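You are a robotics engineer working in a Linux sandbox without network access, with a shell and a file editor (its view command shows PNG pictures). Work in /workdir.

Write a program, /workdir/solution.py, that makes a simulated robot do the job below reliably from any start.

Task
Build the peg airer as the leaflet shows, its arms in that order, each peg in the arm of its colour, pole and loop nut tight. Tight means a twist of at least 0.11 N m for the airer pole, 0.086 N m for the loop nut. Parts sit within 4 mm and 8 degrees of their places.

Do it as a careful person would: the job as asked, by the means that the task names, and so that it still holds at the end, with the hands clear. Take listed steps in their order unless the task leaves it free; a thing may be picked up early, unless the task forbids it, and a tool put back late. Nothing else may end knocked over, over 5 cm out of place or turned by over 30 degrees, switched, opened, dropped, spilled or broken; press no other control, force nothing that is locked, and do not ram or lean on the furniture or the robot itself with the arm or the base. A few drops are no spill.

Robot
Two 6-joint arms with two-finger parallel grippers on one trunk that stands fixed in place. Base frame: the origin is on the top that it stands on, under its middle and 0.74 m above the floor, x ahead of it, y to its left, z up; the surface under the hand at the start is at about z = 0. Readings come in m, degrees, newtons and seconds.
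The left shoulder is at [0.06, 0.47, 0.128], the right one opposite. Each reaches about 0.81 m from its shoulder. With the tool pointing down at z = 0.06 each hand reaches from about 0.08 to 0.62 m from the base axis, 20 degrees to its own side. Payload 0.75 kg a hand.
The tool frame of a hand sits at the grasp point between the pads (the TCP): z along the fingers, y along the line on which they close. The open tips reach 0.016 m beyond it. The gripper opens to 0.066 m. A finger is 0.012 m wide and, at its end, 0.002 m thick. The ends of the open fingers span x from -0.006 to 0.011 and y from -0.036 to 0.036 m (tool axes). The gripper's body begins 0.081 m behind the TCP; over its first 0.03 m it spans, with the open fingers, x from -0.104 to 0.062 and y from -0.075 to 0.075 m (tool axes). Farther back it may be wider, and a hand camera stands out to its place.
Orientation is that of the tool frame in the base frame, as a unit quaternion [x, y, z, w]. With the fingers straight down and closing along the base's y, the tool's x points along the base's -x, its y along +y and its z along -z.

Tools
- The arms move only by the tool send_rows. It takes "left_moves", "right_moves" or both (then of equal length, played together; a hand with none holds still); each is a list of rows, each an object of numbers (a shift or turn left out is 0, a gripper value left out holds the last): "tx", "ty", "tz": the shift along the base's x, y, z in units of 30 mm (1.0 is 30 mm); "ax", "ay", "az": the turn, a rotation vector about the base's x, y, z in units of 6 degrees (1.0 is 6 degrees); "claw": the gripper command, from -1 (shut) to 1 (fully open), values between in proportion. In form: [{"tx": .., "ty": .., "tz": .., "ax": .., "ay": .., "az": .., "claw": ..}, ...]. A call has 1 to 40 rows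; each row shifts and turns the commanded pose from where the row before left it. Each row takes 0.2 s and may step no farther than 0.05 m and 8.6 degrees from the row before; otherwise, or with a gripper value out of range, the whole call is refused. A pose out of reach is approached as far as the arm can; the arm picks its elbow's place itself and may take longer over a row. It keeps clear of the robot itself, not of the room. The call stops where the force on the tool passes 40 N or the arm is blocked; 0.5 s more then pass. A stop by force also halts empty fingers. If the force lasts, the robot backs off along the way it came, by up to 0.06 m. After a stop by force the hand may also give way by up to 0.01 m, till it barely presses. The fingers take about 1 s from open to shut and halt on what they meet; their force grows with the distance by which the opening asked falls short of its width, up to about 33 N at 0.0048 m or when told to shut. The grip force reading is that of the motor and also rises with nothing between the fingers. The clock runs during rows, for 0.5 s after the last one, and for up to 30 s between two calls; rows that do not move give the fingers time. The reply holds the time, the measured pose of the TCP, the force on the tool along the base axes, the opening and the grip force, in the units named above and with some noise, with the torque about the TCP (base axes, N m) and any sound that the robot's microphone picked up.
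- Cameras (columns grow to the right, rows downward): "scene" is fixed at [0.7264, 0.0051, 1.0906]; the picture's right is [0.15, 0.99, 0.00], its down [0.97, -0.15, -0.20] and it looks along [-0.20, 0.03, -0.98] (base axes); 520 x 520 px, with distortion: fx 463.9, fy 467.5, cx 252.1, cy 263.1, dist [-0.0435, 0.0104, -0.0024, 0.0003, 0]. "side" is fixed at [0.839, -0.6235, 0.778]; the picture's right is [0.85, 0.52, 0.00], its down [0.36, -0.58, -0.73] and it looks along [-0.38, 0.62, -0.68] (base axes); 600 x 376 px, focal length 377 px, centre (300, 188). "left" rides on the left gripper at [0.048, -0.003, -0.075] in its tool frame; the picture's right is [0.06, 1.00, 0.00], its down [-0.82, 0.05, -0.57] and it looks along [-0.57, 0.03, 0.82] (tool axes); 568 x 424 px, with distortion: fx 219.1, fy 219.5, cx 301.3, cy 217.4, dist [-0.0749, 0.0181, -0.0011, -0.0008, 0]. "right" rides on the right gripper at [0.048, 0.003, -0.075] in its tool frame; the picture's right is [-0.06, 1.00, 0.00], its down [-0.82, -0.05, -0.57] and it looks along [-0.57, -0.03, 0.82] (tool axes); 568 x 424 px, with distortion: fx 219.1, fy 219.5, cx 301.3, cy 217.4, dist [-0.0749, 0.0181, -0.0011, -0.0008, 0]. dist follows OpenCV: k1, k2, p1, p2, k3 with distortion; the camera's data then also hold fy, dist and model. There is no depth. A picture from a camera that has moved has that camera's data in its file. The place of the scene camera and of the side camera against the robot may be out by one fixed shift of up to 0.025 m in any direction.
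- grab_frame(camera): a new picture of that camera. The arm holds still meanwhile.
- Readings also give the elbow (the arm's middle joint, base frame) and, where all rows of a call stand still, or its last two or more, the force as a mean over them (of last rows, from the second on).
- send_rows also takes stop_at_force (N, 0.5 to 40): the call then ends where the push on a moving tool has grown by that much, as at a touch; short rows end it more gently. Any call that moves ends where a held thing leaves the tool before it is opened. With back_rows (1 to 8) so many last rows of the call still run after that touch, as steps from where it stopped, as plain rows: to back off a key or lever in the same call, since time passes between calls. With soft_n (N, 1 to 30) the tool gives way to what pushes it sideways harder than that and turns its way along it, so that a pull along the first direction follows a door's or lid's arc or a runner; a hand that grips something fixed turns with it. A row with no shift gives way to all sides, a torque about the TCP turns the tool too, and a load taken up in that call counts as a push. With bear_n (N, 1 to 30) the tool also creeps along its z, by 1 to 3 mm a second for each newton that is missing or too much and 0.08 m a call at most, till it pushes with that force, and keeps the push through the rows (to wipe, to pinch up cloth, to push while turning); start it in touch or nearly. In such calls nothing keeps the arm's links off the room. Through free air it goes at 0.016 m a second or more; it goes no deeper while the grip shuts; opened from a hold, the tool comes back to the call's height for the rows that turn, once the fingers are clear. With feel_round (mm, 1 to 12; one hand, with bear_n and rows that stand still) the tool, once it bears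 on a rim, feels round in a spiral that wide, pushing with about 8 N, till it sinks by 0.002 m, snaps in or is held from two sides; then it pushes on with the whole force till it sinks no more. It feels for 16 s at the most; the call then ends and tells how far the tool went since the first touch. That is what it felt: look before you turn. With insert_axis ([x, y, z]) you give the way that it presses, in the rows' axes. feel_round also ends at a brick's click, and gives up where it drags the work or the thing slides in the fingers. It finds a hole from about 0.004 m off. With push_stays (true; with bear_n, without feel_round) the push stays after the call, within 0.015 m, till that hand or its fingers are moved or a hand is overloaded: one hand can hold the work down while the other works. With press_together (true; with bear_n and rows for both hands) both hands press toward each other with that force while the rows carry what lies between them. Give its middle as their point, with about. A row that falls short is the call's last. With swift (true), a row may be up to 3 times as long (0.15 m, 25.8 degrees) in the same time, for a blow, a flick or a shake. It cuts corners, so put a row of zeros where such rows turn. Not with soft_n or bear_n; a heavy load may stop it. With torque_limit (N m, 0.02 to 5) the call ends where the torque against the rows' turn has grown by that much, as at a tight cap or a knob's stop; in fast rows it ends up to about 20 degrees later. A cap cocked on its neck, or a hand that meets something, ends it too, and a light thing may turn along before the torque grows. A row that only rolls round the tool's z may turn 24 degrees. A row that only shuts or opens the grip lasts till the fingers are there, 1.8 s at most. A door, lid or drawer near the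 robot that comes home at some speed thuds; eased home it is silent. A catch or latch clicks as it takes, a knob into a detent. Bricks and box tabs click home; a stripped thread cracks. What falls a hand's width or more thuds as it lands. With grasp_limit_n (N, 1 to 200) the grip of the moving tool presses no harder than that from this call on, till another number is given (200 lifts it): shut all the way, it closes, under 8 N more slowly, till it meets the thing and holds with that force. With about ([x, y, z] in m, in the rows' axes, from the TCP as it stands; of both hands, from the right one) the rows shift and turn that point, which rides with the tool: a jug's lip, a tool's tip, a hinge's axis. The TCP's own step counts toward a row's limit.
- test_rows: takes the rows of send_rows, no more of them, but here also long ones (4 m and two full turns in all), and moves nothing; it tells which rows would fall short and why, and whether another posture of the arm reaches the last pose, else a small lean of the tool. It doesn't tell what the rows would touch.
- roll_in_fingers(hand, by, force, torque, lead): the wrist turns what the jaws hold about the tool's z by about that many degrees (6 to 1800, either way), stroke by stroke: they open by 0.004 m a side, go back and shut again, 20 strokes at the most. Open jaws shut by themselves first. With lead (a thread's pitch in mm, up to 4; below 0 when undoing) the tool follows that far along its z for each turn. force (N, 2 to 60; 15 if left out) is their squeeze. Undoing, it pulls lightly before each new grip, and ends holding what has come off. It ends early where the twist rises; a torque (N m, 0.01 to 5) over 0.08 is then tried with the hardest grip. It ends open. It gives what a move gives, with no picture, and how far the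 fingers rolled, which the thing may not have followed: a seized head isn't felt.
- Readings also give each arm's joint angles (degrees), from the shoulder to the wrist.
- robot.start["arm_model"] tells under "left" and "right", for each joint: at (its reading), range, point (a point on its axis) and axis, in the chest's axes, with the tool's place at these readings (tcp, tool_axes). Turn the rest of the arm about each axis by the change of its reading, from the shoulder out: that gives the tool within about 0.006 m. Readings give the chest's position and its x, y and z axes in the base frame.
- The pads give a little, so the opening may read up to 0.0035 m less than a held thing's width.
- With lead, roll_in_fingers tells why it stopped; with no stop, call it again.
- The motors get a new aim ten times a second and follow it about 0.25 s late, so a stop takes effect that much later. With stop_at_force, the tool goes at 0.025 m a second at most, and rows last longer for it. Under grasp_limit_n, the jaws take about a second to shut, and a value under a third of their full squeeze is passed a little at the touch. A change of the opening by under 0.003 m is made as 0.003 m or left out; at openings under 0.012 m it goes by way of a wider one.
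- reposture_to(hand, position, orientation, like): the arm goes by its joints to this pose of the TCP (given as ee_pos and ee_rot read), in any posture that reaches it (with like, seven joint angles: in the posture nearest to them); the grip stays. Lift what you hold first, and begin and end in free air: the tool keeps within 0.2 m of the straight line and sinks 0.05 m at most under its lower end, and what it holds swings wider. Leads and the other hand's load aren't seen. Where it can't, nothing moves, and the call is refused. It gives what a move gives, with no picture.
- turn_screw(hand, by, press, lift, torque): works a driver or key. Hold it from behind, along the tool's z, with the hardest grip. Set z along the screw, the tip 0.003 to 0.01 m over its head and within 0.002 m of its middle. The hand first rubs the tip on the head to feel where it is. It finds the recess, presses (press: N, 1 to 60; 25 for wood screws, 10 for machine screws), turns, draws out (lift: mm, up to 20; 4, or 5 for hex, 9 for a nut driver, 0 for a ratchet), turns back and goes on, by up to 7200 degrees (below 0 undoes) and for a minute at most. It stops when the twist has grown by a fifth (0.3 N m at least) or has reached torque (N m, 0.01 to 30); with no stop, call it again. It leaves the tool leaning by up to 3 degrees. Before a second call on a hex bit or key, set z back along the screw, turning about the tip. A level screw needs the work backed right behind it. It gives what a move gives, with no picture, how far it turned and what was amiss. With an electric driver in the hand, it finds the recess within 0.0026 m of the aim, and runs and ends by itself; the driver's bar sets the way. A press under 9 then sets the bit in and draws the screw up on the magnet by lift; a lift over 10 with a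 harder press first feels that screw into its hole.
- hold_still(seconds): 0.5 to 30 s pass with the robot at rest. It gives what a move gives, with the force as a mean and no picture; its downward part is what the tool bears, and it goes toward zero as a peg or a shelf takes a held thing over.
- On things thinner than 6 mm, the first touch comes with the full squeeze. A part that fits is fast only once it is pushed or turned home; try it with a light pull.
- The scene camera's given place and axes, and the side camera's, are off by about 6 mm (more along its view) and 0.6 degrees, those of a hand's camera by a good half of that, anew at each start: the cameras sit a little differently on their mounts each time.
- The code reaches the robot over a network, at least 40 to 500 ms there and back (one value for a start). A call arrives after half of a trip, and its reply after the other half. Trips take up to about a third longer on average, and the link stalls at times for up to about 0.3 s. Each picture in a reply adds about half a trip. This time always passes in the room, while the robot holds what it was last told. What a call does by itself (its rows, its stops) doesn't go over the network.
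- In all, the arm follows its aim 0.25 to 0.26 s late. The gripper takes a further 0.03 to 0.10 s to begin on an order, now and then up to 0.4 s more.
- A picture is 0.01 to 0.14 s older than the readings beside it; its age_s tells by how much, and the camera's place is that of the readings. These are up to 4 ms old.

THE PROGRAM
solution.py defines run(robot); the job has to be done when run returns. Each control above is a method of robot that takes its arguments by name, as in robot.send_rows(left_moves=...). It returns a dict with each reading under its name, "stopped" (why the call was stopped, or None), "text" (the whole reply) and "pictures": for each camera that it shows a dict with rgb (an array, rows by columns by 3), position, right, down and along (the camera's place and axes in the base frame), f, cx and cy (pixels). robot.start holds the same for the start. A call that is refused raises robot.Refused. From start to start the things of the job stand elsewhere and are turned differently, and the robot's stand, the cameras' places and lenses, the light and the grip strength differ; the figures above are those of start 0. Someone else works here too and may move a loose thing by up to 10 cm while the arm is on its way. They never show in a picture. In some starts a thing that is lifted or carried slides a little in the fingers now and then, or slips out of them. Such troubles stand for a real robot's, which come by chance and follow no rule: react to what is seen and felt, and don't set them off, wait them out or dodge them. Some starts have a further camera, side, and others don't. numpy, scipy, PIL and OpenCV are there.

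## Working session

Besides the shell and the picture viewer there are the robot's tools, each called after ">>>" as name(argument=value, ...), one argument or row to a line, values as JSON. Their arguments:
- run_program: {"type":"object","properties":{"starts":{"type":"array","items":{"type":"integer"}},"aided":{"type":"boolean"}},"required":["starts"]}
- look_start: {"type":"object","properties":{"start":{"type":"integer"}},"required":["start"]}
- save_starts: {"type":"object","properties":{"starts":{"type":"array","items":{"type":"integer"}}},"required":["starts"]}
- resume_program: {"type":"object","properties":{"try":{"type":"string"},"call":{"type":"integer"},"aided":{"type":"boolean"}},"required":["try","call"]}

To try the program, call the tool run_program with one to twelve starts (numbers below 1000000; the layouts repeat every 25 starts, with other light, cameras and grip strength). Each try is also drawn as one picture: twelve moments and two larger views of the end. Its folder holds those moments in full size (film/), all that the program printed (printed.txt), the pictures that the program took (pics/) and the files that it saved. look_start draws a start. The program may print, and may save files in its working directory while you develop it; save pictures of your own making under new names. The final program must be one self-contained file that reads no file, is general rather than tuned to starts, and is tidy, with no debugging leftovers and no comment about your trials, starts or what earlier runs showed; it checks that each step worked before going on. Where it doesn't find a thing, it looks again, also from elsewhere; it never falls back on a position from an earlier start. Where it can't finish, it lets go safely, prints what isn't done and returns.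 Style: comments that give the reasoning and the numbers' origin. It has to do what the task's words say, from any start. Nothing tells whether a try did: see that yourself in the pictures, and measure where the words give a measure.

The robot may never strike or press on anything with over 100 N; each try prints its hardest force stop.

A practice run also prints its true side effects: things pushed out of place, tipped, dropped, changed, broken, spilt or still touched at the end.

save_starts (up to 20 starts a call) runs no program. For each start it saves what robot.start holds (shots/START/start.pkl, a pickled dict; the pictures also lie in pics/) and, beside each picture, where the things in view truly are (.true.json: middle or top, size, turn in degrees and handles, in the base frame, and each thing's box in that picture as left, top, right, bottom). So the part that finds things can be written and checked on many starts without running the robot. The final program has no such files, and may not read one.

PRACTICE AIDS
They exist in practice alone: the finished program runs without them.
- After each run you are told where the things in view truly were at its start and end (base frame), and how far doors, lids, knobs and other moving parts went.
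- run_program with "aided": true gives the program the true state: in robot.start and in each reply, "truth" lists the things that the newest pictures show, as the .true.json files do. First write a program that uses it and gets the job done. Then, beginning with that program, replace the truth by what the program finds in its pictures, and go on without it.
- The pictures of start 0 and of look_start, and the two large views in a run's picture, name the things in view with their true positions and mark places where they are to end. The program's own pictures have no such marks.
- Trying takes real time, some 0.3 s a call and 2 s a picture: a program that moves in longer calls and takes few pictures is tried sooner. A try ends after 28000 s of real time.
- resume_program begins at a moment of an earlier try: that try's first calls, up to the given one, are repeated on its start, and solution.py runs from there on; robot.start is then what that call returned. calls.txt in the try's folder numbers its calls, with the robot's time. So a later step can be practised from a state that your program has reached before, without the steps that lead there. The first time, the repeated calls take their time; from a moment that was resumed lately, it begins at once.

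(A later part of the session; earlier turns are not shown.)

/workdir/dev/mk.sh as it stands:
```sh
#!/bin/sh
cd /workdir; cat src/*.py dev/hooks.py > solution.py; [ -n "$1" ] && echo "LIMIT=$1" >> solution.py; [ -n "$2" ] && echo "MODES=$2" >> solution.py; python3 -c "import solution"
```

```bash
cd /workdir && cat src/f_plan.py; ls shots | tr '\n' ' '
```

```text
# ---------------------------------------------------------------- planning

def skin(low, high):
    """Points at most 18 mm apart on the faces of a box that is given in mm."""
    P = np.array(list(itertools.product(*[np.linspace(a, b, (b - a) // 18 + 2) for a, b in zip(low, high)])))
    return P[((P == low) | (P == high)).any(1)] * MM


# The hand, for keeping clear of things: its two slides, the camera and the motor, after the robot's description.
HOUSING = np.concatenate([skin((-35, 24, -110), (30, 75, -62)), skin((-35, -75, -110), (30, -24, -62)),
                          skin((30, -25, -112), (62, 25, -72)), skin((-112, -28, -140), (30, 28, -81))])
FINGER = np.r_[np.linspace([(8, 0, 16), (8, 2.5, 16), (-1, 0, 16), (-1, 2.5, 16)],
                           [(20, 0, -37), (20, 22, -37), (-28, 0, -54), (-28, 22, -54)], 10).reshape(-1, 3) * MM,
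               KNUCKLE]
# The middle of the pads in the tool's frame: the ends of the fingers lie 3 mm off its axis and 16 mm beyond the TCP.
PAD = np.array([3, 0, 9]) * MM

# The ways to hold each part: where the pads go on it, its width there, the hand's turns and leans to choose from (see
# pointing), how far to rise to get clear, a cost for using it to set the part in (infinite: only for moving it about),
# and by how much the pads stay short of that point.
Grip = collections.namedtuple('Grip', 'pose width turns leans rise drawback short', defaults=[0, 0])
ALL_ROUND = range(0, 360, 12)
CROSSWISE = [*range(-144, -47, 8), *range(48, 145, 8)]
GRIPS = {
    # The foot is wider than the jaws, so it is dragged by its stud.
    'foot': [Grip(frame(Z * 30.7 * MM), 8 * MM, (*range(66, 115, 12), *range(246, 295, 12)), range(-32, 33, 8), 0.05)],
    'pole': [Grip(frame(Z * 79 * MM), 22 * MM, ALL_ROUND, range(-120, 121, 10), 0.095)],
    'hub': [Grip(frame(Z * 33 * MM), 22 * MM, ALL_ROUND, range(-40, 41, 5), 0.05)],
    # A bar is held near its tongue, which a slip then moves least; one that has fallen over, by its side or back.
    'arm': [Grip(frame(np.array([13, 0, 25]) * MM), 12 * MM, (0, 180), range(-42, 43, 4), 0.04),
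            Grip(frame(np.array([44, 0, 25]) * MM), 12 * MM, (0, 180), range(-42, 43, 4), 0.04, 4),
            *[Grip(frame(np.array([x, 0, 25]) * MM, rx(roll)), width * MM, (0, 180), range(-48, 49, 8),
                   0.05, np.inf, 2 * MM) for x in (28, 48) for roll, width in ((90, 14), (-90, 14), (180, 12))]],
    'disc': [Grip(frame(Z * 10 * MM), 52 * MM, ALL_ROUND, range(-40, 41, 5), 0.05)],
    # The fingers pass on either side of the nut's loop, or come from the side when it lies flat.
    'nut': [Grip(frame(Z * 11 * MM), 26 * MM, (0, 180), range(-120, 121, 5), 0.07),
            Grip(frame(Z * 11 * MM), 26 * MM, (-30, -15, 15, 30, 150, 165, 195, 210), range(-40, 41, 5), 0.07, 3),
            Grip(frame(Z * 7 * MM), 26 * MM, (90, 270), CROSSWISE, 0.07)],
    # A peg goes by its head; one that lies awkwardly, by its clip or with the fingertips.
    'peg': [Grip(frame(Z * 70 * MM), 26 * MM, ALL_ROUND, range(-144, 145, 8), 0.08),
            Grip(frame(Z * 75 * MM), 26 * MM, ALL_ROUND, range(-48, 49, 8), 0.08, 1),
            Grip(frame(Z * 38 * MM), 12.5 * MM, ALL_ROUND, CROSSWISE, 0.05, np.inf),
            Grip(frame(Z * 70 * MM), 26 * MM, ALL_ROUND, CROSSWISE, 0.04, np.inf, 5 * MM)],
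}
# The poses in which a part can be let go on the table to take it another way. A bar that has fallen over is let go part
# of the way round, with its ring on the table, and rolls onto the next face.
STOPS = {'pole': [frame(), frame(Z * 11 * MM, ry(90))], 'hub': [frame()], 'disc': [frame()],
         'nut': [frame(), frame(Z * 14 * MM, rx(100))], 'peg': [frame(Z * 7 * MM, ry(85)), frame()],
         'arm': [frame(Z * MM, ry(7.5))] + [frame(Z * height * MM, ry(pitch) @ rx(side * roll))
                                            for height, pitch, roll in ((38, 22, 18), (68, 35, 12), (80, 28, 105))
                                            for side in (1, -1)]}
HEAD, HEAD_WIDTH = 76 * MM * Z, 26 * MM     # the top of a peg
# The turn after which a part fits again; round parts are tried every 12 degrees.
PERIOD = {'foot': 360, 'pole': 12, 'hub': 72, 'arm': 360, 'disc': 12, 'nut': 12, 'peg': 12}
# The hand's lean at which its camera sees both the part and the place it goes to, and the leeway on that.
LIKED_LEAN = {'pole': (0, 10), 'hub': (5, 25), 'arm': (-18, 20), 'disc': (5, 25), 'nut': (0, 20), 'peg': (25, 45)}
# A way to take a part: indices into the grip's turns and leans, the gap beside each finger, and whether the hand comes
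# along its fingers rather than from above.
Way = collections.namedtuple('Way', 'cost turn lean spare slanted grip')


def grasp(grip, turn, lean):
    """The tool's frame in the frame of the part."""
    return grip.pose @ frame(R=pointing(turn, lean)) @ frame(-PAD - grip.short * Z)


def settled(body, T):
    """The pose that a body comes to when it is let go in the pose T: a bar drops onto its nearest face."""
    if body.kind != 'arm':
        return T
    face = max((rest[0] for rest in RESTS['arm'][1:]), key=lambda rest: rest[2, :3] @ T[2, :3])
    return frame(T[:3, 3] * [1, 1, 0], rz(bearing(T[:3, 0]))) @ face


def cheapest(ways, then):
    """The least cost, with its way, of taking a part and then doing what costs then[turn, lean]."""
    return min([(way.cost + then[way.turn, way.lean], way) for way in ways], default=(np.inf, None))


def approach(arm, T, retreat, lenient=False):
    """Postures along a straight retreat from the tool frame T, or None where the arm cannot follow it."""
    path = []
    for share in (0, 0.2, 0.55, 1):
        q = arm.joints(shifted(T, retreat * share), 0.604 if lenient else 0.598)
        if q is None or (path and max(abs(q - path[-1])) > 30):
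            return None
        # Leave room for corrections: off the joints' ends, a folded elbow and a straight wrist.
        if q[2] > 141 or not 15 - 5 * lenient < q[4] < 118 + 3 * lenient or max(abs(q[[3, 5]])) > 160 + 8 * lenient:
            return None
        path.append(q)
    return path


def spheres(arm, path, width):
    """The centres of spheres that cover the arm in each posture of the path, and their radii."""
    hand = np.concatenate(fingers(FINGER, min(width, OPEN)) + [HOUSING])
    P = []
    for q in path:
        T, (_, (shoulder, _, elbow, wrist, _, _), axes) = arm.tool(q), arm.chain(q)
        crook, wide = shoulder + rz(q[0]) @ ry(q[1]) @ (UPPER_ARM * Z), 18 * MM * axes[2]
        bends = [shoulder, crook + wide, elbow + wide, elbow - wide, crook - wide, shoulder,
                 elbow, wrist, apply(T, -0.14 * Z)]
        links = np.delete(np.linspace(bends[:-1], bends[1:], 8), [2, 5], 1).reshape(-1, 3)
        P.append(np.r_[apply(T, hand), links])
    return np.array(P), np.repeat([0, 5 * MM, 40 * MM], [2 * len(FINGER), len(HOUSING), len(links)])


class Limb:
    """An arm as an obstacle for the other one, with 20 mm to spare."""

    def __init__(self, arm, path):
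        P, radius = spheres(arm, path, OPEN)
        self.T, self.points, self.radius = frame(), P.reshape(-1, 3), np.tile(radius, len(P)) + 0.02
        self.tree = KDTree(self.points)

    def distance(self, P):
        distance, nearest = self.tree.query(P)
        return distance - self.radius[nearest]


class Scene:
    """What is on the table, and how to move among it. Lenient plans accept closer shaves, as a last resort."""

    def __init__(self):
        self.things = []
        self.shunned = []       # tool frames at which something went wrong; a new try keeps off them
        self.rack = None        # the parts tray, with its rack for five pegs
        self.table = None       # the area that is surely table top: the hull of all that stands on it
        self.canopy = None      # the room that the airer needs

    def gaps(self, P, radius, skip=None):
        """The least gap of each set of spheres to the table and to each thing, up to 40 mm."""
        gaps = [(P[..., 2] - radius).min(-1)]
        for thing in self.things:
            if thing is not skip:
                corners, margin = apply(thing.T, thing.points), 0.04 + radius[:, None]
                near = np.all((P > corners.min(0) - margin) & (P < corners.max(0) + margin), -1)
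                distance = np.ones(near.shape)
                distance[near] = thing.distance(P[near])
                gaps.append((distance - radius).min(-1))
        return np.minimum(np.stack(gaps, -1), 0.04)

    def arm_gaps(self, arm, path, width):
        return self.gaps(*spheres(arm, path, width), arm.load)

    def body_gaps(self, body, poses):
        return self.gaps(np.array([apply(T, body.points) for T in poses]), np.zeros(len(body.points)), body)

    def route(self, arm, goal):
        """A path by the joints to the goal, which lifts the shoulder on the way as far as it takes to pass clear."""
        t = np.linspace(0, 1, 41)[:, None]
        best = 0, None
        for lift, fold in itertools.product((0, 4, 8, 13, 20, 30, 40), (0, 0.8)):
            path = arm.q + (goal - arm.q) * (t - 0.9 * np.sin(2 * np.pi * t) / (2 * np.pi))
            path += np.sin(np.pi * t) * [0, -lift, np.clip(135 - path[20, 2], 0, fold * lift), 0, 0, 0]
            gaps = self.arm_gaps(arm, path, arm.width)
            if arm.load:
                gaps = np.minimum(gaps, self.body_gaps(arm.load, [arm.tool(q) @ arm.held for q in path]))
            # Ask for 25 mm of air, but near either end only for what the hand has there.
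            needed = np.clip(np.minimum(gaps[0] + 0.08 * t, gaps[-1] + 0.08 * (1 - t)), MM, 0.025)
            room = np.min(1 + (gaps - needed)[2:-2] / np.maximum(needed[2:-2], 5 * MM))
            best = max(best, (room, path), key=first)
            if room > 0.85:
                break
        if best[1] is None:
            note('  route', arm.q, goal, gaps.min(0) / MM, gaps.argmin(0))
            raise Trouble(f'the {arm.name} arm has no clear way')
        return best[1]

    def costs(self, arm, tools, retreats, width, lenient=False):
        """How awkward each tool frame is to come to and leave; infinite where it cannot be done."""
        tips = np.concatenate(fingers(FINGER[:4], width))
        paths = [approach(arm, T, retreat, lenient) if T[2, 2] < 0.1 and apply(T, tips)[:, 2].min() > -MM else None
                 for T, retreat in zip(tools, retreats)]
        reached = [k for k, path in enumerate(paths) if path]
        costs = np.full(len(paths), np.inf)
        if reached:
            q = np.array([paths[k] for k in reached])
            gaps = self.arm_gaps(arm, q.reshape(-1, 6), width).reshape(len(q), 4, -1).min(1)
            # Rolls near their ends, a stretched elbow and a straight wrist make the hand less exact.
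            strain = (q[..., 3] / 200) ** 2 + (q[..., 5] / 250) ** 4
            strain += ((np.maximum([52, 40] - q[..., [2, 4]], 0) / [15, 30]) ** 2).sum(-1)
            crowding = 3 * np.exp(-gaps / (6 * MM)).sum(1)
            costs[reached] = np.where(gaps.min(1) > (-4 * MM if lenient else MM), strain.max(1) + crowding, np.inf)
            for k, T in itertools.product(reached, self.shunned):
                distance, angle = apart(tools[k], T)
                costs[k] += 3 * (distance < 0.1) * max(1 - angle / 25, 0)
        return costs

    @contextlib.contextmanager
    def imagining(self, absent=(), present=()):
        """The scene without some of its things and with some others."""
        real = self.things
        self.things = [thing for thing in real if thing not in absent] + list(present)
        try:
            yield
        finally:
            self.things = real

    def grasps(self, arm, grip, pose, spare, slanted=False, lenient=False):
        """The cost of each grasp, by turn and lean, on a body in that pose."""
        tools = [pose @ grasp(grip, turn, lean) for turn in grip.turns for lean in grip.leans]
        retreats = [grip.rise * (-T[:3, 2] if slanted else Z) for T in tools]
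        costs = self.costs(arm, tools, retreats, grip.width + 2 * spare, lenient)
        # Nothing but the body may come between the fingertips as they shut.
        shut, reached = np.concatenate(fingers(FINGER[:12], grip.width + 4 * MM)), np.flatnonzero(costs < np.inf)
        if len(reached):
            gaps = self.gaps(np.array([apply(tools[k], shut) for k in reached]), np.zeros(len(shut)))
            costs[reached[gaps.min(1) < -MM]] = np.inf
        return costs.reshape(-1, len(grip.leans))

    def lifts(self, body, retreat):
        """Whether the body comes free along the retreat; what it stands or hangs in only lets it go straight up."""
        gaps = self.body_gaps(body, [shifted(body.T, retreat * share) for share in np.linspace(0, 1, 26)])
        return np.all((gaps[0] < -2 * MM) & (body.T[2, 2] > 0.98 and norm(retreat[:2]) == 0) | (gaps[5:] > -MM))

    def picks(self, arm, body, grip, lenient=False):
        """Each way to take the body up from where it is."""
        ways = []
        for spare, slanted in [(8 * MM, False), (4 * MM, False), (5 * MM, True)]:
            if not ways if slanted else self.lifts(body, grip.rise * Z):
                costs = self.grasps(arm, grip, body.T, spare, slanted, lenient) + (spare < 8 * MM)
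                for i, j in np.argwhere(costs < np.inf):
                    T = body.T @ grasp(grip, grip.turns[i], grip.leans[j])
                    if not slanted or self.lifts(body, -grip.rise * T[:3, 2]):
                        ways.append(Way(costs[i, j], i, j, spare, slanted, grip))
        return ways

    def puts(self, arm, body, grip, pose, rise):
        """The cost, by the grasp's turn and lean, of letting go in that pose or in one that looks alike."""
        period = PERIOD[body.kind]
        turns = grip.turns if period == 360 else ALL_ROUND
        with self.imagining([body]):
            costs = self.grasps(arm, grip._replace(turns=turns, rise=rise), shifted(pose, 6 * MM * Z), 4 * MM)
        return np.array([costs[abs(wrap(np.array(turns) - turn, period)) <= 6].min(0) for turn in grip.turns])

    def holes(self):
        """The poses of pegs that hang in the rack, whose holes are 43 mm apart."""
        return [self.rack.T @ frame(np.array([-103, 43 * k, 9.5]) * MM) for k in range(-2, 3)]

    def free_holes(self, peg):
        """Those in which the peg would touch nothing but the rack."""
        return [T for T in self.holes() if np.sum(self.body_gaps(peg, [T]) < 4 * MM) == 1]

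    def free_places(self, body, arms, rest):
        """Poses in which the body can rest on the table or a tray, the roomiest places first."""
        def distance(P):
            return np.min([thing.distance(P) for thing in self.things if thing is not body], 0)

        corners = apply(rest, body.points)
        rest = shifted(rest, -(corners.min(0) + corners.max(0)) / 2 * [1, 1, 0])
        radius = min(np.ptp(corners, axis=0)[:2].max() / 2 + 0.012, 0.05)
        patch = np.concatenate([circle(24) * r for r in np.linspace(0, radius, 6)])
        P = np.array(list(itertools.product(np.arange(0.28, 0.7, 0.02), np.arange(-0.6, 0.6, 0.02), (0, 4 * MM))))
        # A place has level ground under it, nothing on it, and is well outside the airer.
        on_table = self.table.find_simplex((P[:, None] + patch)[..., :2]).min(1) >= 0
        borne = (P[:, 2] == 0) | (distance(P[:, None] + patch - MM * Z).max(1) < 0)
        empty = distance(P[:, None] + np.r_[patch + MM * Z, patch + 0.015 * Z]).min(1) > 0
        P = P[on_table & borne & empty & (norm(P - self.canopy.T[:3, 3]) > 0.22)]
        headroom = distance(P[:, None] + np.outer(np.arange(0.09, 0.3, 0.04), Z)).min(1)
        P, worth = P[headroom > 0.03], headroom[headroom > 0.03]
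        # A hand can lean most freely about 0.45 m from its shoulder.
        for arm in arms:
            worth -= 2 * (norm((P - arm.shoulder)[:, :2]) - 0.45) ** 2
        for _ in range(8):
            if len(P):
                best = P[worth.argmax()]
                poses = [frame(best, rz(turn)) @ rest for turn in range(0, 360, 30)]
                shadows = [apply(T, body.points) * [1, 1, 0] + (best[2] + 2 * MM) * Z for T in poses]
                yield [T for T, S in zip(poses, shadows)
                       if distance(S).min() > MM and self.table.find_simplex(S[:, :2]).min() >= 0]
                P, worth = P[norm(P - best) > 0.06], worth[norm(P - best) > 0.06]

    def mounts(self, arm, body, goal, rise):
        """For each grip that will do for setting the body in, the cost by the grasp's turn and lean."""
        def poor_view(leans):
            liked, within = LIKED_LEAN[body.kind]
            # At a lean of about -33 degrees the camera looks straight down a peg, whose head then hides the ring.
            return ((leans - liked) / within) ** 2 + 6 * (body.kind == 'peg') * (abs(leans + 33) < 20)

        return [(grip, self.puts(arm, body, grip, goal, rise) + poor_view(np.array(grip.leans)) + grip.drawback)
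                for grip in GRIPS[body.kind] if grip.drawback < np.inf]

    def plan(self, arms, body, goal, rise, lenient=False):
        """How to take the body so that the first arm can set it in at goal: (arm, way, where to put it down first)."""
        mounts = self.mounts(arms[0], body, goal, rise)
        cost, way = min((cheapest(self.picks(arms[0], body, grip, lenient), then) for grip, then in mounts), key=first)
        if cost < np.inf:
            note('  direct', body, cost, way.grip.leans[way.lean], way[3:5], way.grip.drawback, lenient)
            return arms[0], way, None
        return self.detour(arms, body, mounts, rise, lenient)

    def retake(self, arm, body, mounts):
        """The least cost of taking an imagined body for one of the mounts."""
        with self.imagining(present=[body]):
            return min(np.min(self.grasps(arm, grip, body.T, 8 * MM) + then) for grip, then in mounts)

    def detour(self, arms, body, mounts, rise, lenient=False):
        """How to move the body to where the first arm can take it for one of the mounts: (arm, way, pose), or None.

        Pegs go into the rack if they can. The search ends at a good enough cost, and grows less choosy as it goes on.
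        """
        # A peg that stands on its tip topples at a touch, so it is given a wide berth.
        standing = [peg for peg in self.things if peg.kind == 'peg' and peg.T[2, 3] < 3 * MM and peg.T[2, 2] > 0.9]
        berths = [Body('berth', None, peg.T) for peg in standing if peg is not body and not lenient]
        rests = STOPS[body.kind][:1 if body.kind == 'peg' else 5]
        if body.kind == 'arm' and body.T[2, 2] < -0.7:
            # A bar on its back takes two moves; the first only brings it onto its side.
            rests, mounts = STOPS['arm'][5:], [(grip, 0) for grip in GRIPS['arm'][2:4]]
        for arm, grip in itertools.product(arms, GRIPS[body.kind]):
            ways = self.picks(arm, body, grip, lenient)
            if not ways:
                continue
            best, enough = (np.inf, None, None), 10
            with self.imagining([body], [self.canopy, *berths]):
                holes = self.free_holes(body) if grip is GRIPS['peg'][0] else []
                places = [self.free_places(body, {arm, arms[0]}, rest) for rest in rests]
                for stops in itertools.chain([holes], *places):
                    for stop in stops:
                        cost, way = cheapest(ways, self.mounts(arm, body, stop, rise)[0][1] if stops is holes else
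                                             self.puts(arm, body, grip, stop, 0.04))
                        if cost < best[0]:
                            cost += self.retake(arms[0], Body(body.kind, body.colour, settled(body, stop)), mounts)
                            best = min(best, (cost, way, stop), key=first)
                    if best[0] < enough:
                        break
                    enough += 0.5
            if best[0] < np.inf:
                note('  via', body, best[2][:3, 3] / MM, best[2][2, 2], best[0], grip.leans[best[1].lean], grip.width, grip.short, lenient)
                return arm, *best[1:]

    def presses(self, arms, pegs, homes):
        """The cost, and each arm's tool frame and retreat, for holding two pegs by their heads at the same time."""
        total, chosen, limbs = 0, [], []
        ways = np.array(list(itertools.product(range(0, 360, 15), range(5, 66, 10))))
        for arm, peg, home in zip(arms, pegs, homes):
            tools = [frame(apply(home, HEAD), pointing(*way)) @ frame(-PAD) for way in ways]
            retreats = [0.055 * unit(Z - 2 * T[:3, 2]) for T in tools]
            with self.imagining([peg], limbs):
                costs = self.costs(arm, tools, retreats, 38 * MM) + ((ways[:, 1] - 25) / 25) ** 2
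            if costs.min() == np.inf:
                return np.inf, None
            total += costs.min()
            chosen.append((tools[costs.argmin()], retreats[costs.argmin()]))
            limbs.append(Limb(arm, approach(arm, *chosen[-1])))
        return total, chosen

    def work_spot(self, arms, leaflet, trays):
        """Where to build: the left hand must reach straight down onto the nut, which it can within 0.53 m of its
        shoulder.

        The spot is as near to the right arm as that allows, with the foot off the trays and the pegs' tips off the
        leaflet.
        """
        P = np.array(list(itertools.product(np.arange(0.3, 0.55, 3 * MM), np.arange(-0.1, 0.25, 3 * MM), [0])))
        rim = P[:, None] + circle(48) * 0.068 + 3 * MM * Z
        tips = P[:, None] + circle(48) * 0.155 + 0.083 * Z
        P = P[np.min([apply(inv(leaflet.T), tips)[..., 2]] + [tray.distance(rim) for tray in trays], (0, 2)) > 4 * MM]
        left, right = [norm((P - arm.shoulder)[:, :2]) for arm in arms]
        return P[np.argmin(right + 5 * np.maximum(left - 0.53, 0))]
0 1 10 11 12 13 14 15 16 17 18 19 2 20 21 22 23 24 25 26 27 28 29 3 30 31 32 33 34 35 36 37 38 39 4 5 6 7 8 9 
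```

>>> save_starts(
  starts=[500,501,502,503,504,505,506,507,508,509,510,511,512,513,514,515,516,517,518,519],
)

```text
shots/500: start.pkl, pics/000_scene.true.json, pics/000_right.true.json, pics/000_left.true.json, pics/000_side.true.json
shots/501: start.pkl, pics/000_scene.true.json, pics/000_right.true.json, pics/000_left.true.json, pics/000_side.true.json
shots/502: start.pkl, pics/000_scene.true.json, pics/000_right.true.json, pics/000_left.true.json, pics/000_side.true.json
shots/503: start.pkl, pics/000_scene.true.json, pics/000_right.true.json, pics/000_left.true.json, pics/000_side.true.json
shots/504: start.pkl, pics/000_scene.true.json, pics/000_right.true.json, pics/000_left.true.json, pics/000_side.true.json
shots/505: start.pkl, pics/000_scene.true.json, pics/000_right.true.json, pics/000_left.true.json, pics/000_side.true.json
shots/506: start.pkl, pics/000_scene.true.json, pics/000_right.true.json, pics/000_left.true.json, pics/000_side.true.json
shots/507: start.pkl, pics/000_scene.true.json, pics/000_right.true.json, pics/000_left.true.json, pics/000_side.true.json
shots/508: start.pkl, pics/000_scene.true.json, pics/000_right.true.json, pics/000_left.true.json, pics/000_side.true.json
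shots/509: start.pkl, pics/000_scene.true.json, pics/000_right.true.json, pics/000_left.true.json, pics/000_side.true.json
shots/510: start.pkl, pics/000_scene.true.json, pics/000_right.true.json, pics/000_left.true.json, pics/000_side.true.json
shots/511: start.pkl, pics/000_scene.true.json, pics/000_right.true.json, pics/000_left.true.json, pics/000_side.true.json
shots/512: start.pkl, pics/000_scene.true.json, pics/000_right.true.json, pics/000_left.true.json, pics/000_side.true.json
shots/513: start.pkl, pics/000_scene.true.json, pics/000_right.true.json, pics/000_left.true.json, pics/000_side.true.json
shots/514: start.pkl, pics/000_scene.true.json, pics/000_right.true.json, pics/000_left.true.json, pics/000_side.true.json
shots/515: start.pkl, pics/000_scene.true.json, pics/000_right.true.json, pics/000_left.true.json, pics/000_side.true.json
shots/516: start.pkl, pics/000_scene.true.json, pics/000_right.true.json, pics/000_left.true.json, pics/000_side.true.json
shots/517: start.pkl, pics/000_scene.true.json, pics/000_right.true.json, pics/000_left.true.json, pics/000_side.true.json
shots/518: start.pkl, pics/000_scene.true.json, pics/000_right.true.json, pics/000_left.true.json, pics/000_side.true.json
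shots/519: start.pkl, pics/000_scene.true.json, pics/000_right.true.json, pics/000_left.true.json, pics/000_side.true.json
```

```bash
ls /workdir/shots/500 /workdir/shots/500/pics
```

```text
/workdir/shots/500:
pics
start.pkl

/workdir/shots/500/pics:
000_left.json
000_left.png
000_left.true.json
000_right.json
000_right.png
000_right.true.json
000_scene.json
000_scene.png
000_scene.true.json
000_side.json
000_side.png
000_side.true.json
```

>>> save_starts(
  starts=[520,521,522,523,524,525,526,527,528,529,530,531,532,533,534,535,536,537,538,539],
)

```text
shots/520: start.pkl, pics/000_scene.true.json, pics/000_right.true.json, pics/000_left.true.json, pics/000_side.true.json
shots/521: start.pkl, pics/000_scene.true.json, pics/000_right.true.json, pics/000_left.true.json, pics/000_side.true.json
shots/522: start.pkl, pics/000_scene.true.json, pics/000_right.true.json, pics/000_left.true.json, pics/000_side.true.json
shots/523: start.pkl, pics/000_scene.true.json, pics/000_right.true.json, pics/000_left.true.json, pics/000_side.true.json
shots/524: start.pkl, pics/000_scene.true.json, pics/000_right.true.json, pics/000_left.true.json, pics/000_side.true.json
shots/525: start.pkl, pics/000_scene.true.json, pics/000_right.true.json, pics/000_left.true.json, pics/000_side.true.json
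shots/526: start.pkl, pics/000_scene.true.json, pics/000_right.true.json, pics/000_left.true.json, pics/000_side.true.json
shots/527: start.pkl, pics/000_scene.true.json, pics/000_right.true.json, pics/000_left.true.json, pics/000_side.true.json
shots/528: start.pkl, pics/000_scene.true.json, pics/000_right.true.json, pics/000_left.true.json, pics/000_side.true.json
shots/529: start.pkl, pics/000_scene.true.json, pics/000_right.true.json, pics/000_left.true.json, pics/000_side.true.json
shots/530: start.pkl, pics/000_scene.true.json, pics/000_right.true.json, pics/000_left.true.json, pics/000_side.true.json
shots/531: start.pkl, pics/000_scene.true.json, pics/000_right.true.json, pics/000_left.true.json, pics/000_side.true.json
shots/532: start.pkl, pics/000_scene.true.json, pics/000_right.true.json, pics/000_left.true.json, pics/000_side.true.json
shots/533: start.pkl, pics/000_scene.true.json, pics/000_right.true.json, pics/000_left.true.json, pics/000_side.true.json
shots/534: start.pkl, pics/000_scene.true.json, pics/000_right.true.json, pics/000_left.true.json, pics/000_side.true.json
shots/535: start.pkl, pics/000_scene.true.json, pics/000_right.true.json, pics/000_left.true.json, pics/000_side.true.json
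shots/536: start.pkl, pics/000_scene.true.json, pics/000_right.true.json, pics/000_left.true.json, pics/000_side.true.json
shots/537: start.pkl, pics/000_scene.true.json, pics/000_right.true.json, pics/000_left.true.json, pics/000_side.true.json
shots/538: start.pkl, pics/000_scene.true.json, pics/000_right.true.json, pics/000_left.true.json, pics/000_side.true.json
shots/539: start.pkl, pics/000_scene.true.json, pics/000_right.true.json, pics/000_left.true.json, pics/000_side.true.json
```

>>> save_starts(
  starts=[540,541,542,543,544,545,546,547,548,549,550,551,552,553,554,555,556,557,558,559],
)

```text
shots/540: start.pkl, pics/000_scene.true.json, pics/000_right.true.json, pics/000_left.true.json, pics/000_side.true.json
shots/541: start.pkl, pics/000_scene.true.json, pics/000_right.true.json, pics/000_left.true.json, pics/000_side.true.json
shots/542: start.pkl, pics/000_scene.true.json, pics/000_right.true.json, pics/000_left.true.json, pics/000_side.true.json
shots/543: start.pkl, pics/000_scene.true.json, pics/000_right.true.json, pics/000_left.true.json, pics/000_side.true.json
shots/544: start.pkl, pics/000_scene.true.json, pics/000_right.true.json, pics/000_left.true.json, pics/000_side.true.json
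shots/545: start.pkl, pics/000_scene.true.json, pics/000_right.true.json, pics/000_left.true.json, pics/000_side.true.json
shots/546: start.pkl, pics/000_scene.true.json, pics/000_right.true.json, pics/000_left.true.json, pics/000_side.true.json
shots/547: start.pkl, pics/000_scene.true.json, pics/000_right.true.json, pics/000_left.true.json, pics/000_side.true.json
shots/548: start.pkl, pics/000_scene.true.json, pics/000_right.true.json, pics/000_left.true.json, pics/000_side.true.json
shots/549: start.pkl, pics/000_scene.true.json, pics/000_right.true.json, pics/000_left.true.json, pics/000_side.true.json
shots/550: start.pkl, pics/000_scene.true.json, pics/000_right.true.json, pics/000_left.true.json, pics/000_side.true.json
shots/551: start.pkl, pics/000_scene.true.json, pics/000_right.true.json, pics/000_left.true.json, pics/000_side.true.json
shots/552: start.pkl, pics/000_scene.true.json, pics/000_right.true.json, pics/000_left.true.json, pics/000_side.true.json
shots/553: start.pkl, pics/000_scene.true.json, pics/000_right.true.json, pics/000_left.true.json, pics/000_side.true.json
shots/554: start.pkl, pics/000_scene.true.json, pics/000_right.true.json, pics/000_left.true.json, pics/000_side.true.json
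shots/555: start.pkl, pics/000_scene.true.json, pics/000_right.true.json, pics/000_left.true.json, pics/000_side.true.json
shots/556: start.pkl, pics/000_scene.true.json, pics/000_right.true.json, pics/000_left.true.json, pics/000_side.true.json
shots/557: start.pkl, pics/000_scene.true.json, pics/000_right.true.json, pics/000_left.true.json, pics/000_side.true.json
shots/558: start.pkl, pics/000_scene.true.json, pics/000_right.true.json, pics/000_left.true.json, pics/000_side.true.json
shots/559: start.pkl, pics/000_scene.true.json, pics/000_right.true.json, pics/000_left.true.json, pics/000_side.true.json
```

```bash
cd /workdir && python3 - <<'E'
import glob,cv2,numpy as np,os
R=[]
F=[(int(d.split('/')[1]),d+'/pics') for d in glob.glob('shots/*')]+[(int(d.split('start')[1]),d+'/pics') for d in glob.glob('runs/04[34]*')]
for s,d in F:
    for c in ('left','right'):
        f=f'{d}/000_{c}.png'
        if not os.path.exists(f): continue
        im=cv2.imread(f).astype(np.float32); g=im.mean(2)
        wood=(im[...,2]>im[...,0]*1.1)&(g>70)
        m=np.median(im[wood],0) if wood.sum()>100 else np.zeros(3)+1
        hp=g-cv2.GaussianBlur(g,(0,0),1); dark=cv2.erode(np.uint8(g<80),np.ones((7,7)))>0
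        gr=np.hypot(*np.gradient(g)); gb=np.hypot(*np.gradient(cv2.GaussianBlur(g,(0,0),1.5)))
        R.append((s,c,m.mean(),np.log(m[2]/m[0]),np.log(m[1]**2/m[0]/m[2]),(im.min(2)>245).mean(),hp[dark].std(),np.percentile(gr,99.7)/np.percentile(gb,99.7)))
for k,n in zip(range(2,8),('wood','r/b','green','burnt','noise','sharp')):
    S=sorted(R,key=lambda r:r[k]); print(n,'med',round(S[len(S)//2][k],2),'low',[(r[0],r[1][0],round(float(r[k]),2)) for r in S[:6]],'high',[(r[0],r[1][0],round(float(r[k]),2)) for r in S[-8:]])
E
```

```text
wood med 177.0 low [(308, 'r', 128.33), (321, 'r', 137.33), (508, 'r', 140.0), (539, 'l', 140.33), (13, 'r', 141.67), (321, 'l', 141.67)] high [(319, 'l', 205.33), (0, 'l', 207.67), (520, 'r', 209.67), (555, 'l', 211.33), (307, 'l', 212.67), (9, 'l', 217.0), (32, 'l', 220.33), (418, 'l', 222.67)]
r/b med 0.37 low [(531, 'r', 0.18), (302, 'l', 0.2), (405, 'r', 0.21), (511, 'l', 0.24), (18, 'r', 0.24), (556, 'r', 0.25)] high [(320, 'r', 0.44), (34, 'l', 0.45), (503, 'l', 0.45), (423, 'r', 0.46), (418, 'r', 0.46), (321, 'r', 0.47), (31, 'r', 0.47), (503, 'r', 0.47)]
green med 0.1 low [(511, 'l', -0.01), (17, 'r', 0.0), (34, 'l', 0.02), (544, 'r', 0.02), (39, 'l', 0.03), (529, 'l', 0.03)] high [(526, 'r', 0.16), (534, 'r', 0.16), (521, 'r', 0.17), (21, 'r', 0.17), (418, 'r', 0.17), (23, 'r', 0.19), (523, 'r', 0.22), (418, 'l', 0.25)]
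burnt med 0.0 low [(3, 'l', 0.0), (3, 'r', 0.0), (523, 'r', 0.0), (538, 'r', 0.0), (514, 'r', 0.0), (536, 'l', 0.0)] high [(5, 'l', 0.1), (555, 'l', 0.1), (0, 'l', 0.11), (9, 'l', 0.11), (2, 'l', 0.18), (32, 'l', 0.19), (418, 'l', 0.22), (406, 'l', 0.25)]
noise med 1.25 low [(29, 'r', 0.71), (543, 'r', 0.74), (501, 'l', 0.75), (9, 'r', 0.75), (530, 'r', 0.76), (511, 'l', 0.76)] high [(553, 'l', 1.9), (545, 'l', 1.93), (558, 'r', 1.98), (514, 'l', 1.99), (319, 'r', 1.99), (542, 'r', 2.05), (3, 'r', 2.13), (20, 'r', 2.2)]
sharp med 1.97 low [(405, 'l', 1.51), (551, 'l', 1.52), (543, 'r', 1.52), (544, 'r', 1.56), (25, 'l', 1.57), (19, 'r', 1.57)] high [(404, 'l', 2.55), (311, 'l', 2.58), (319, 'r', 2.59), (311, 'r', 2.62), (510, 'r', 2.64), (523, 'l', 2.65), (412, 'r', 2.65), (529, 'l', 2.7)]
```

```bash
cd /workdir && sh dev/mk.sh 3200 && df -h /workdir | tail -1 && du -sh runs
```

```text
/dev/vda        252G  6.3G   75G   8% /
3.7G	runs
```

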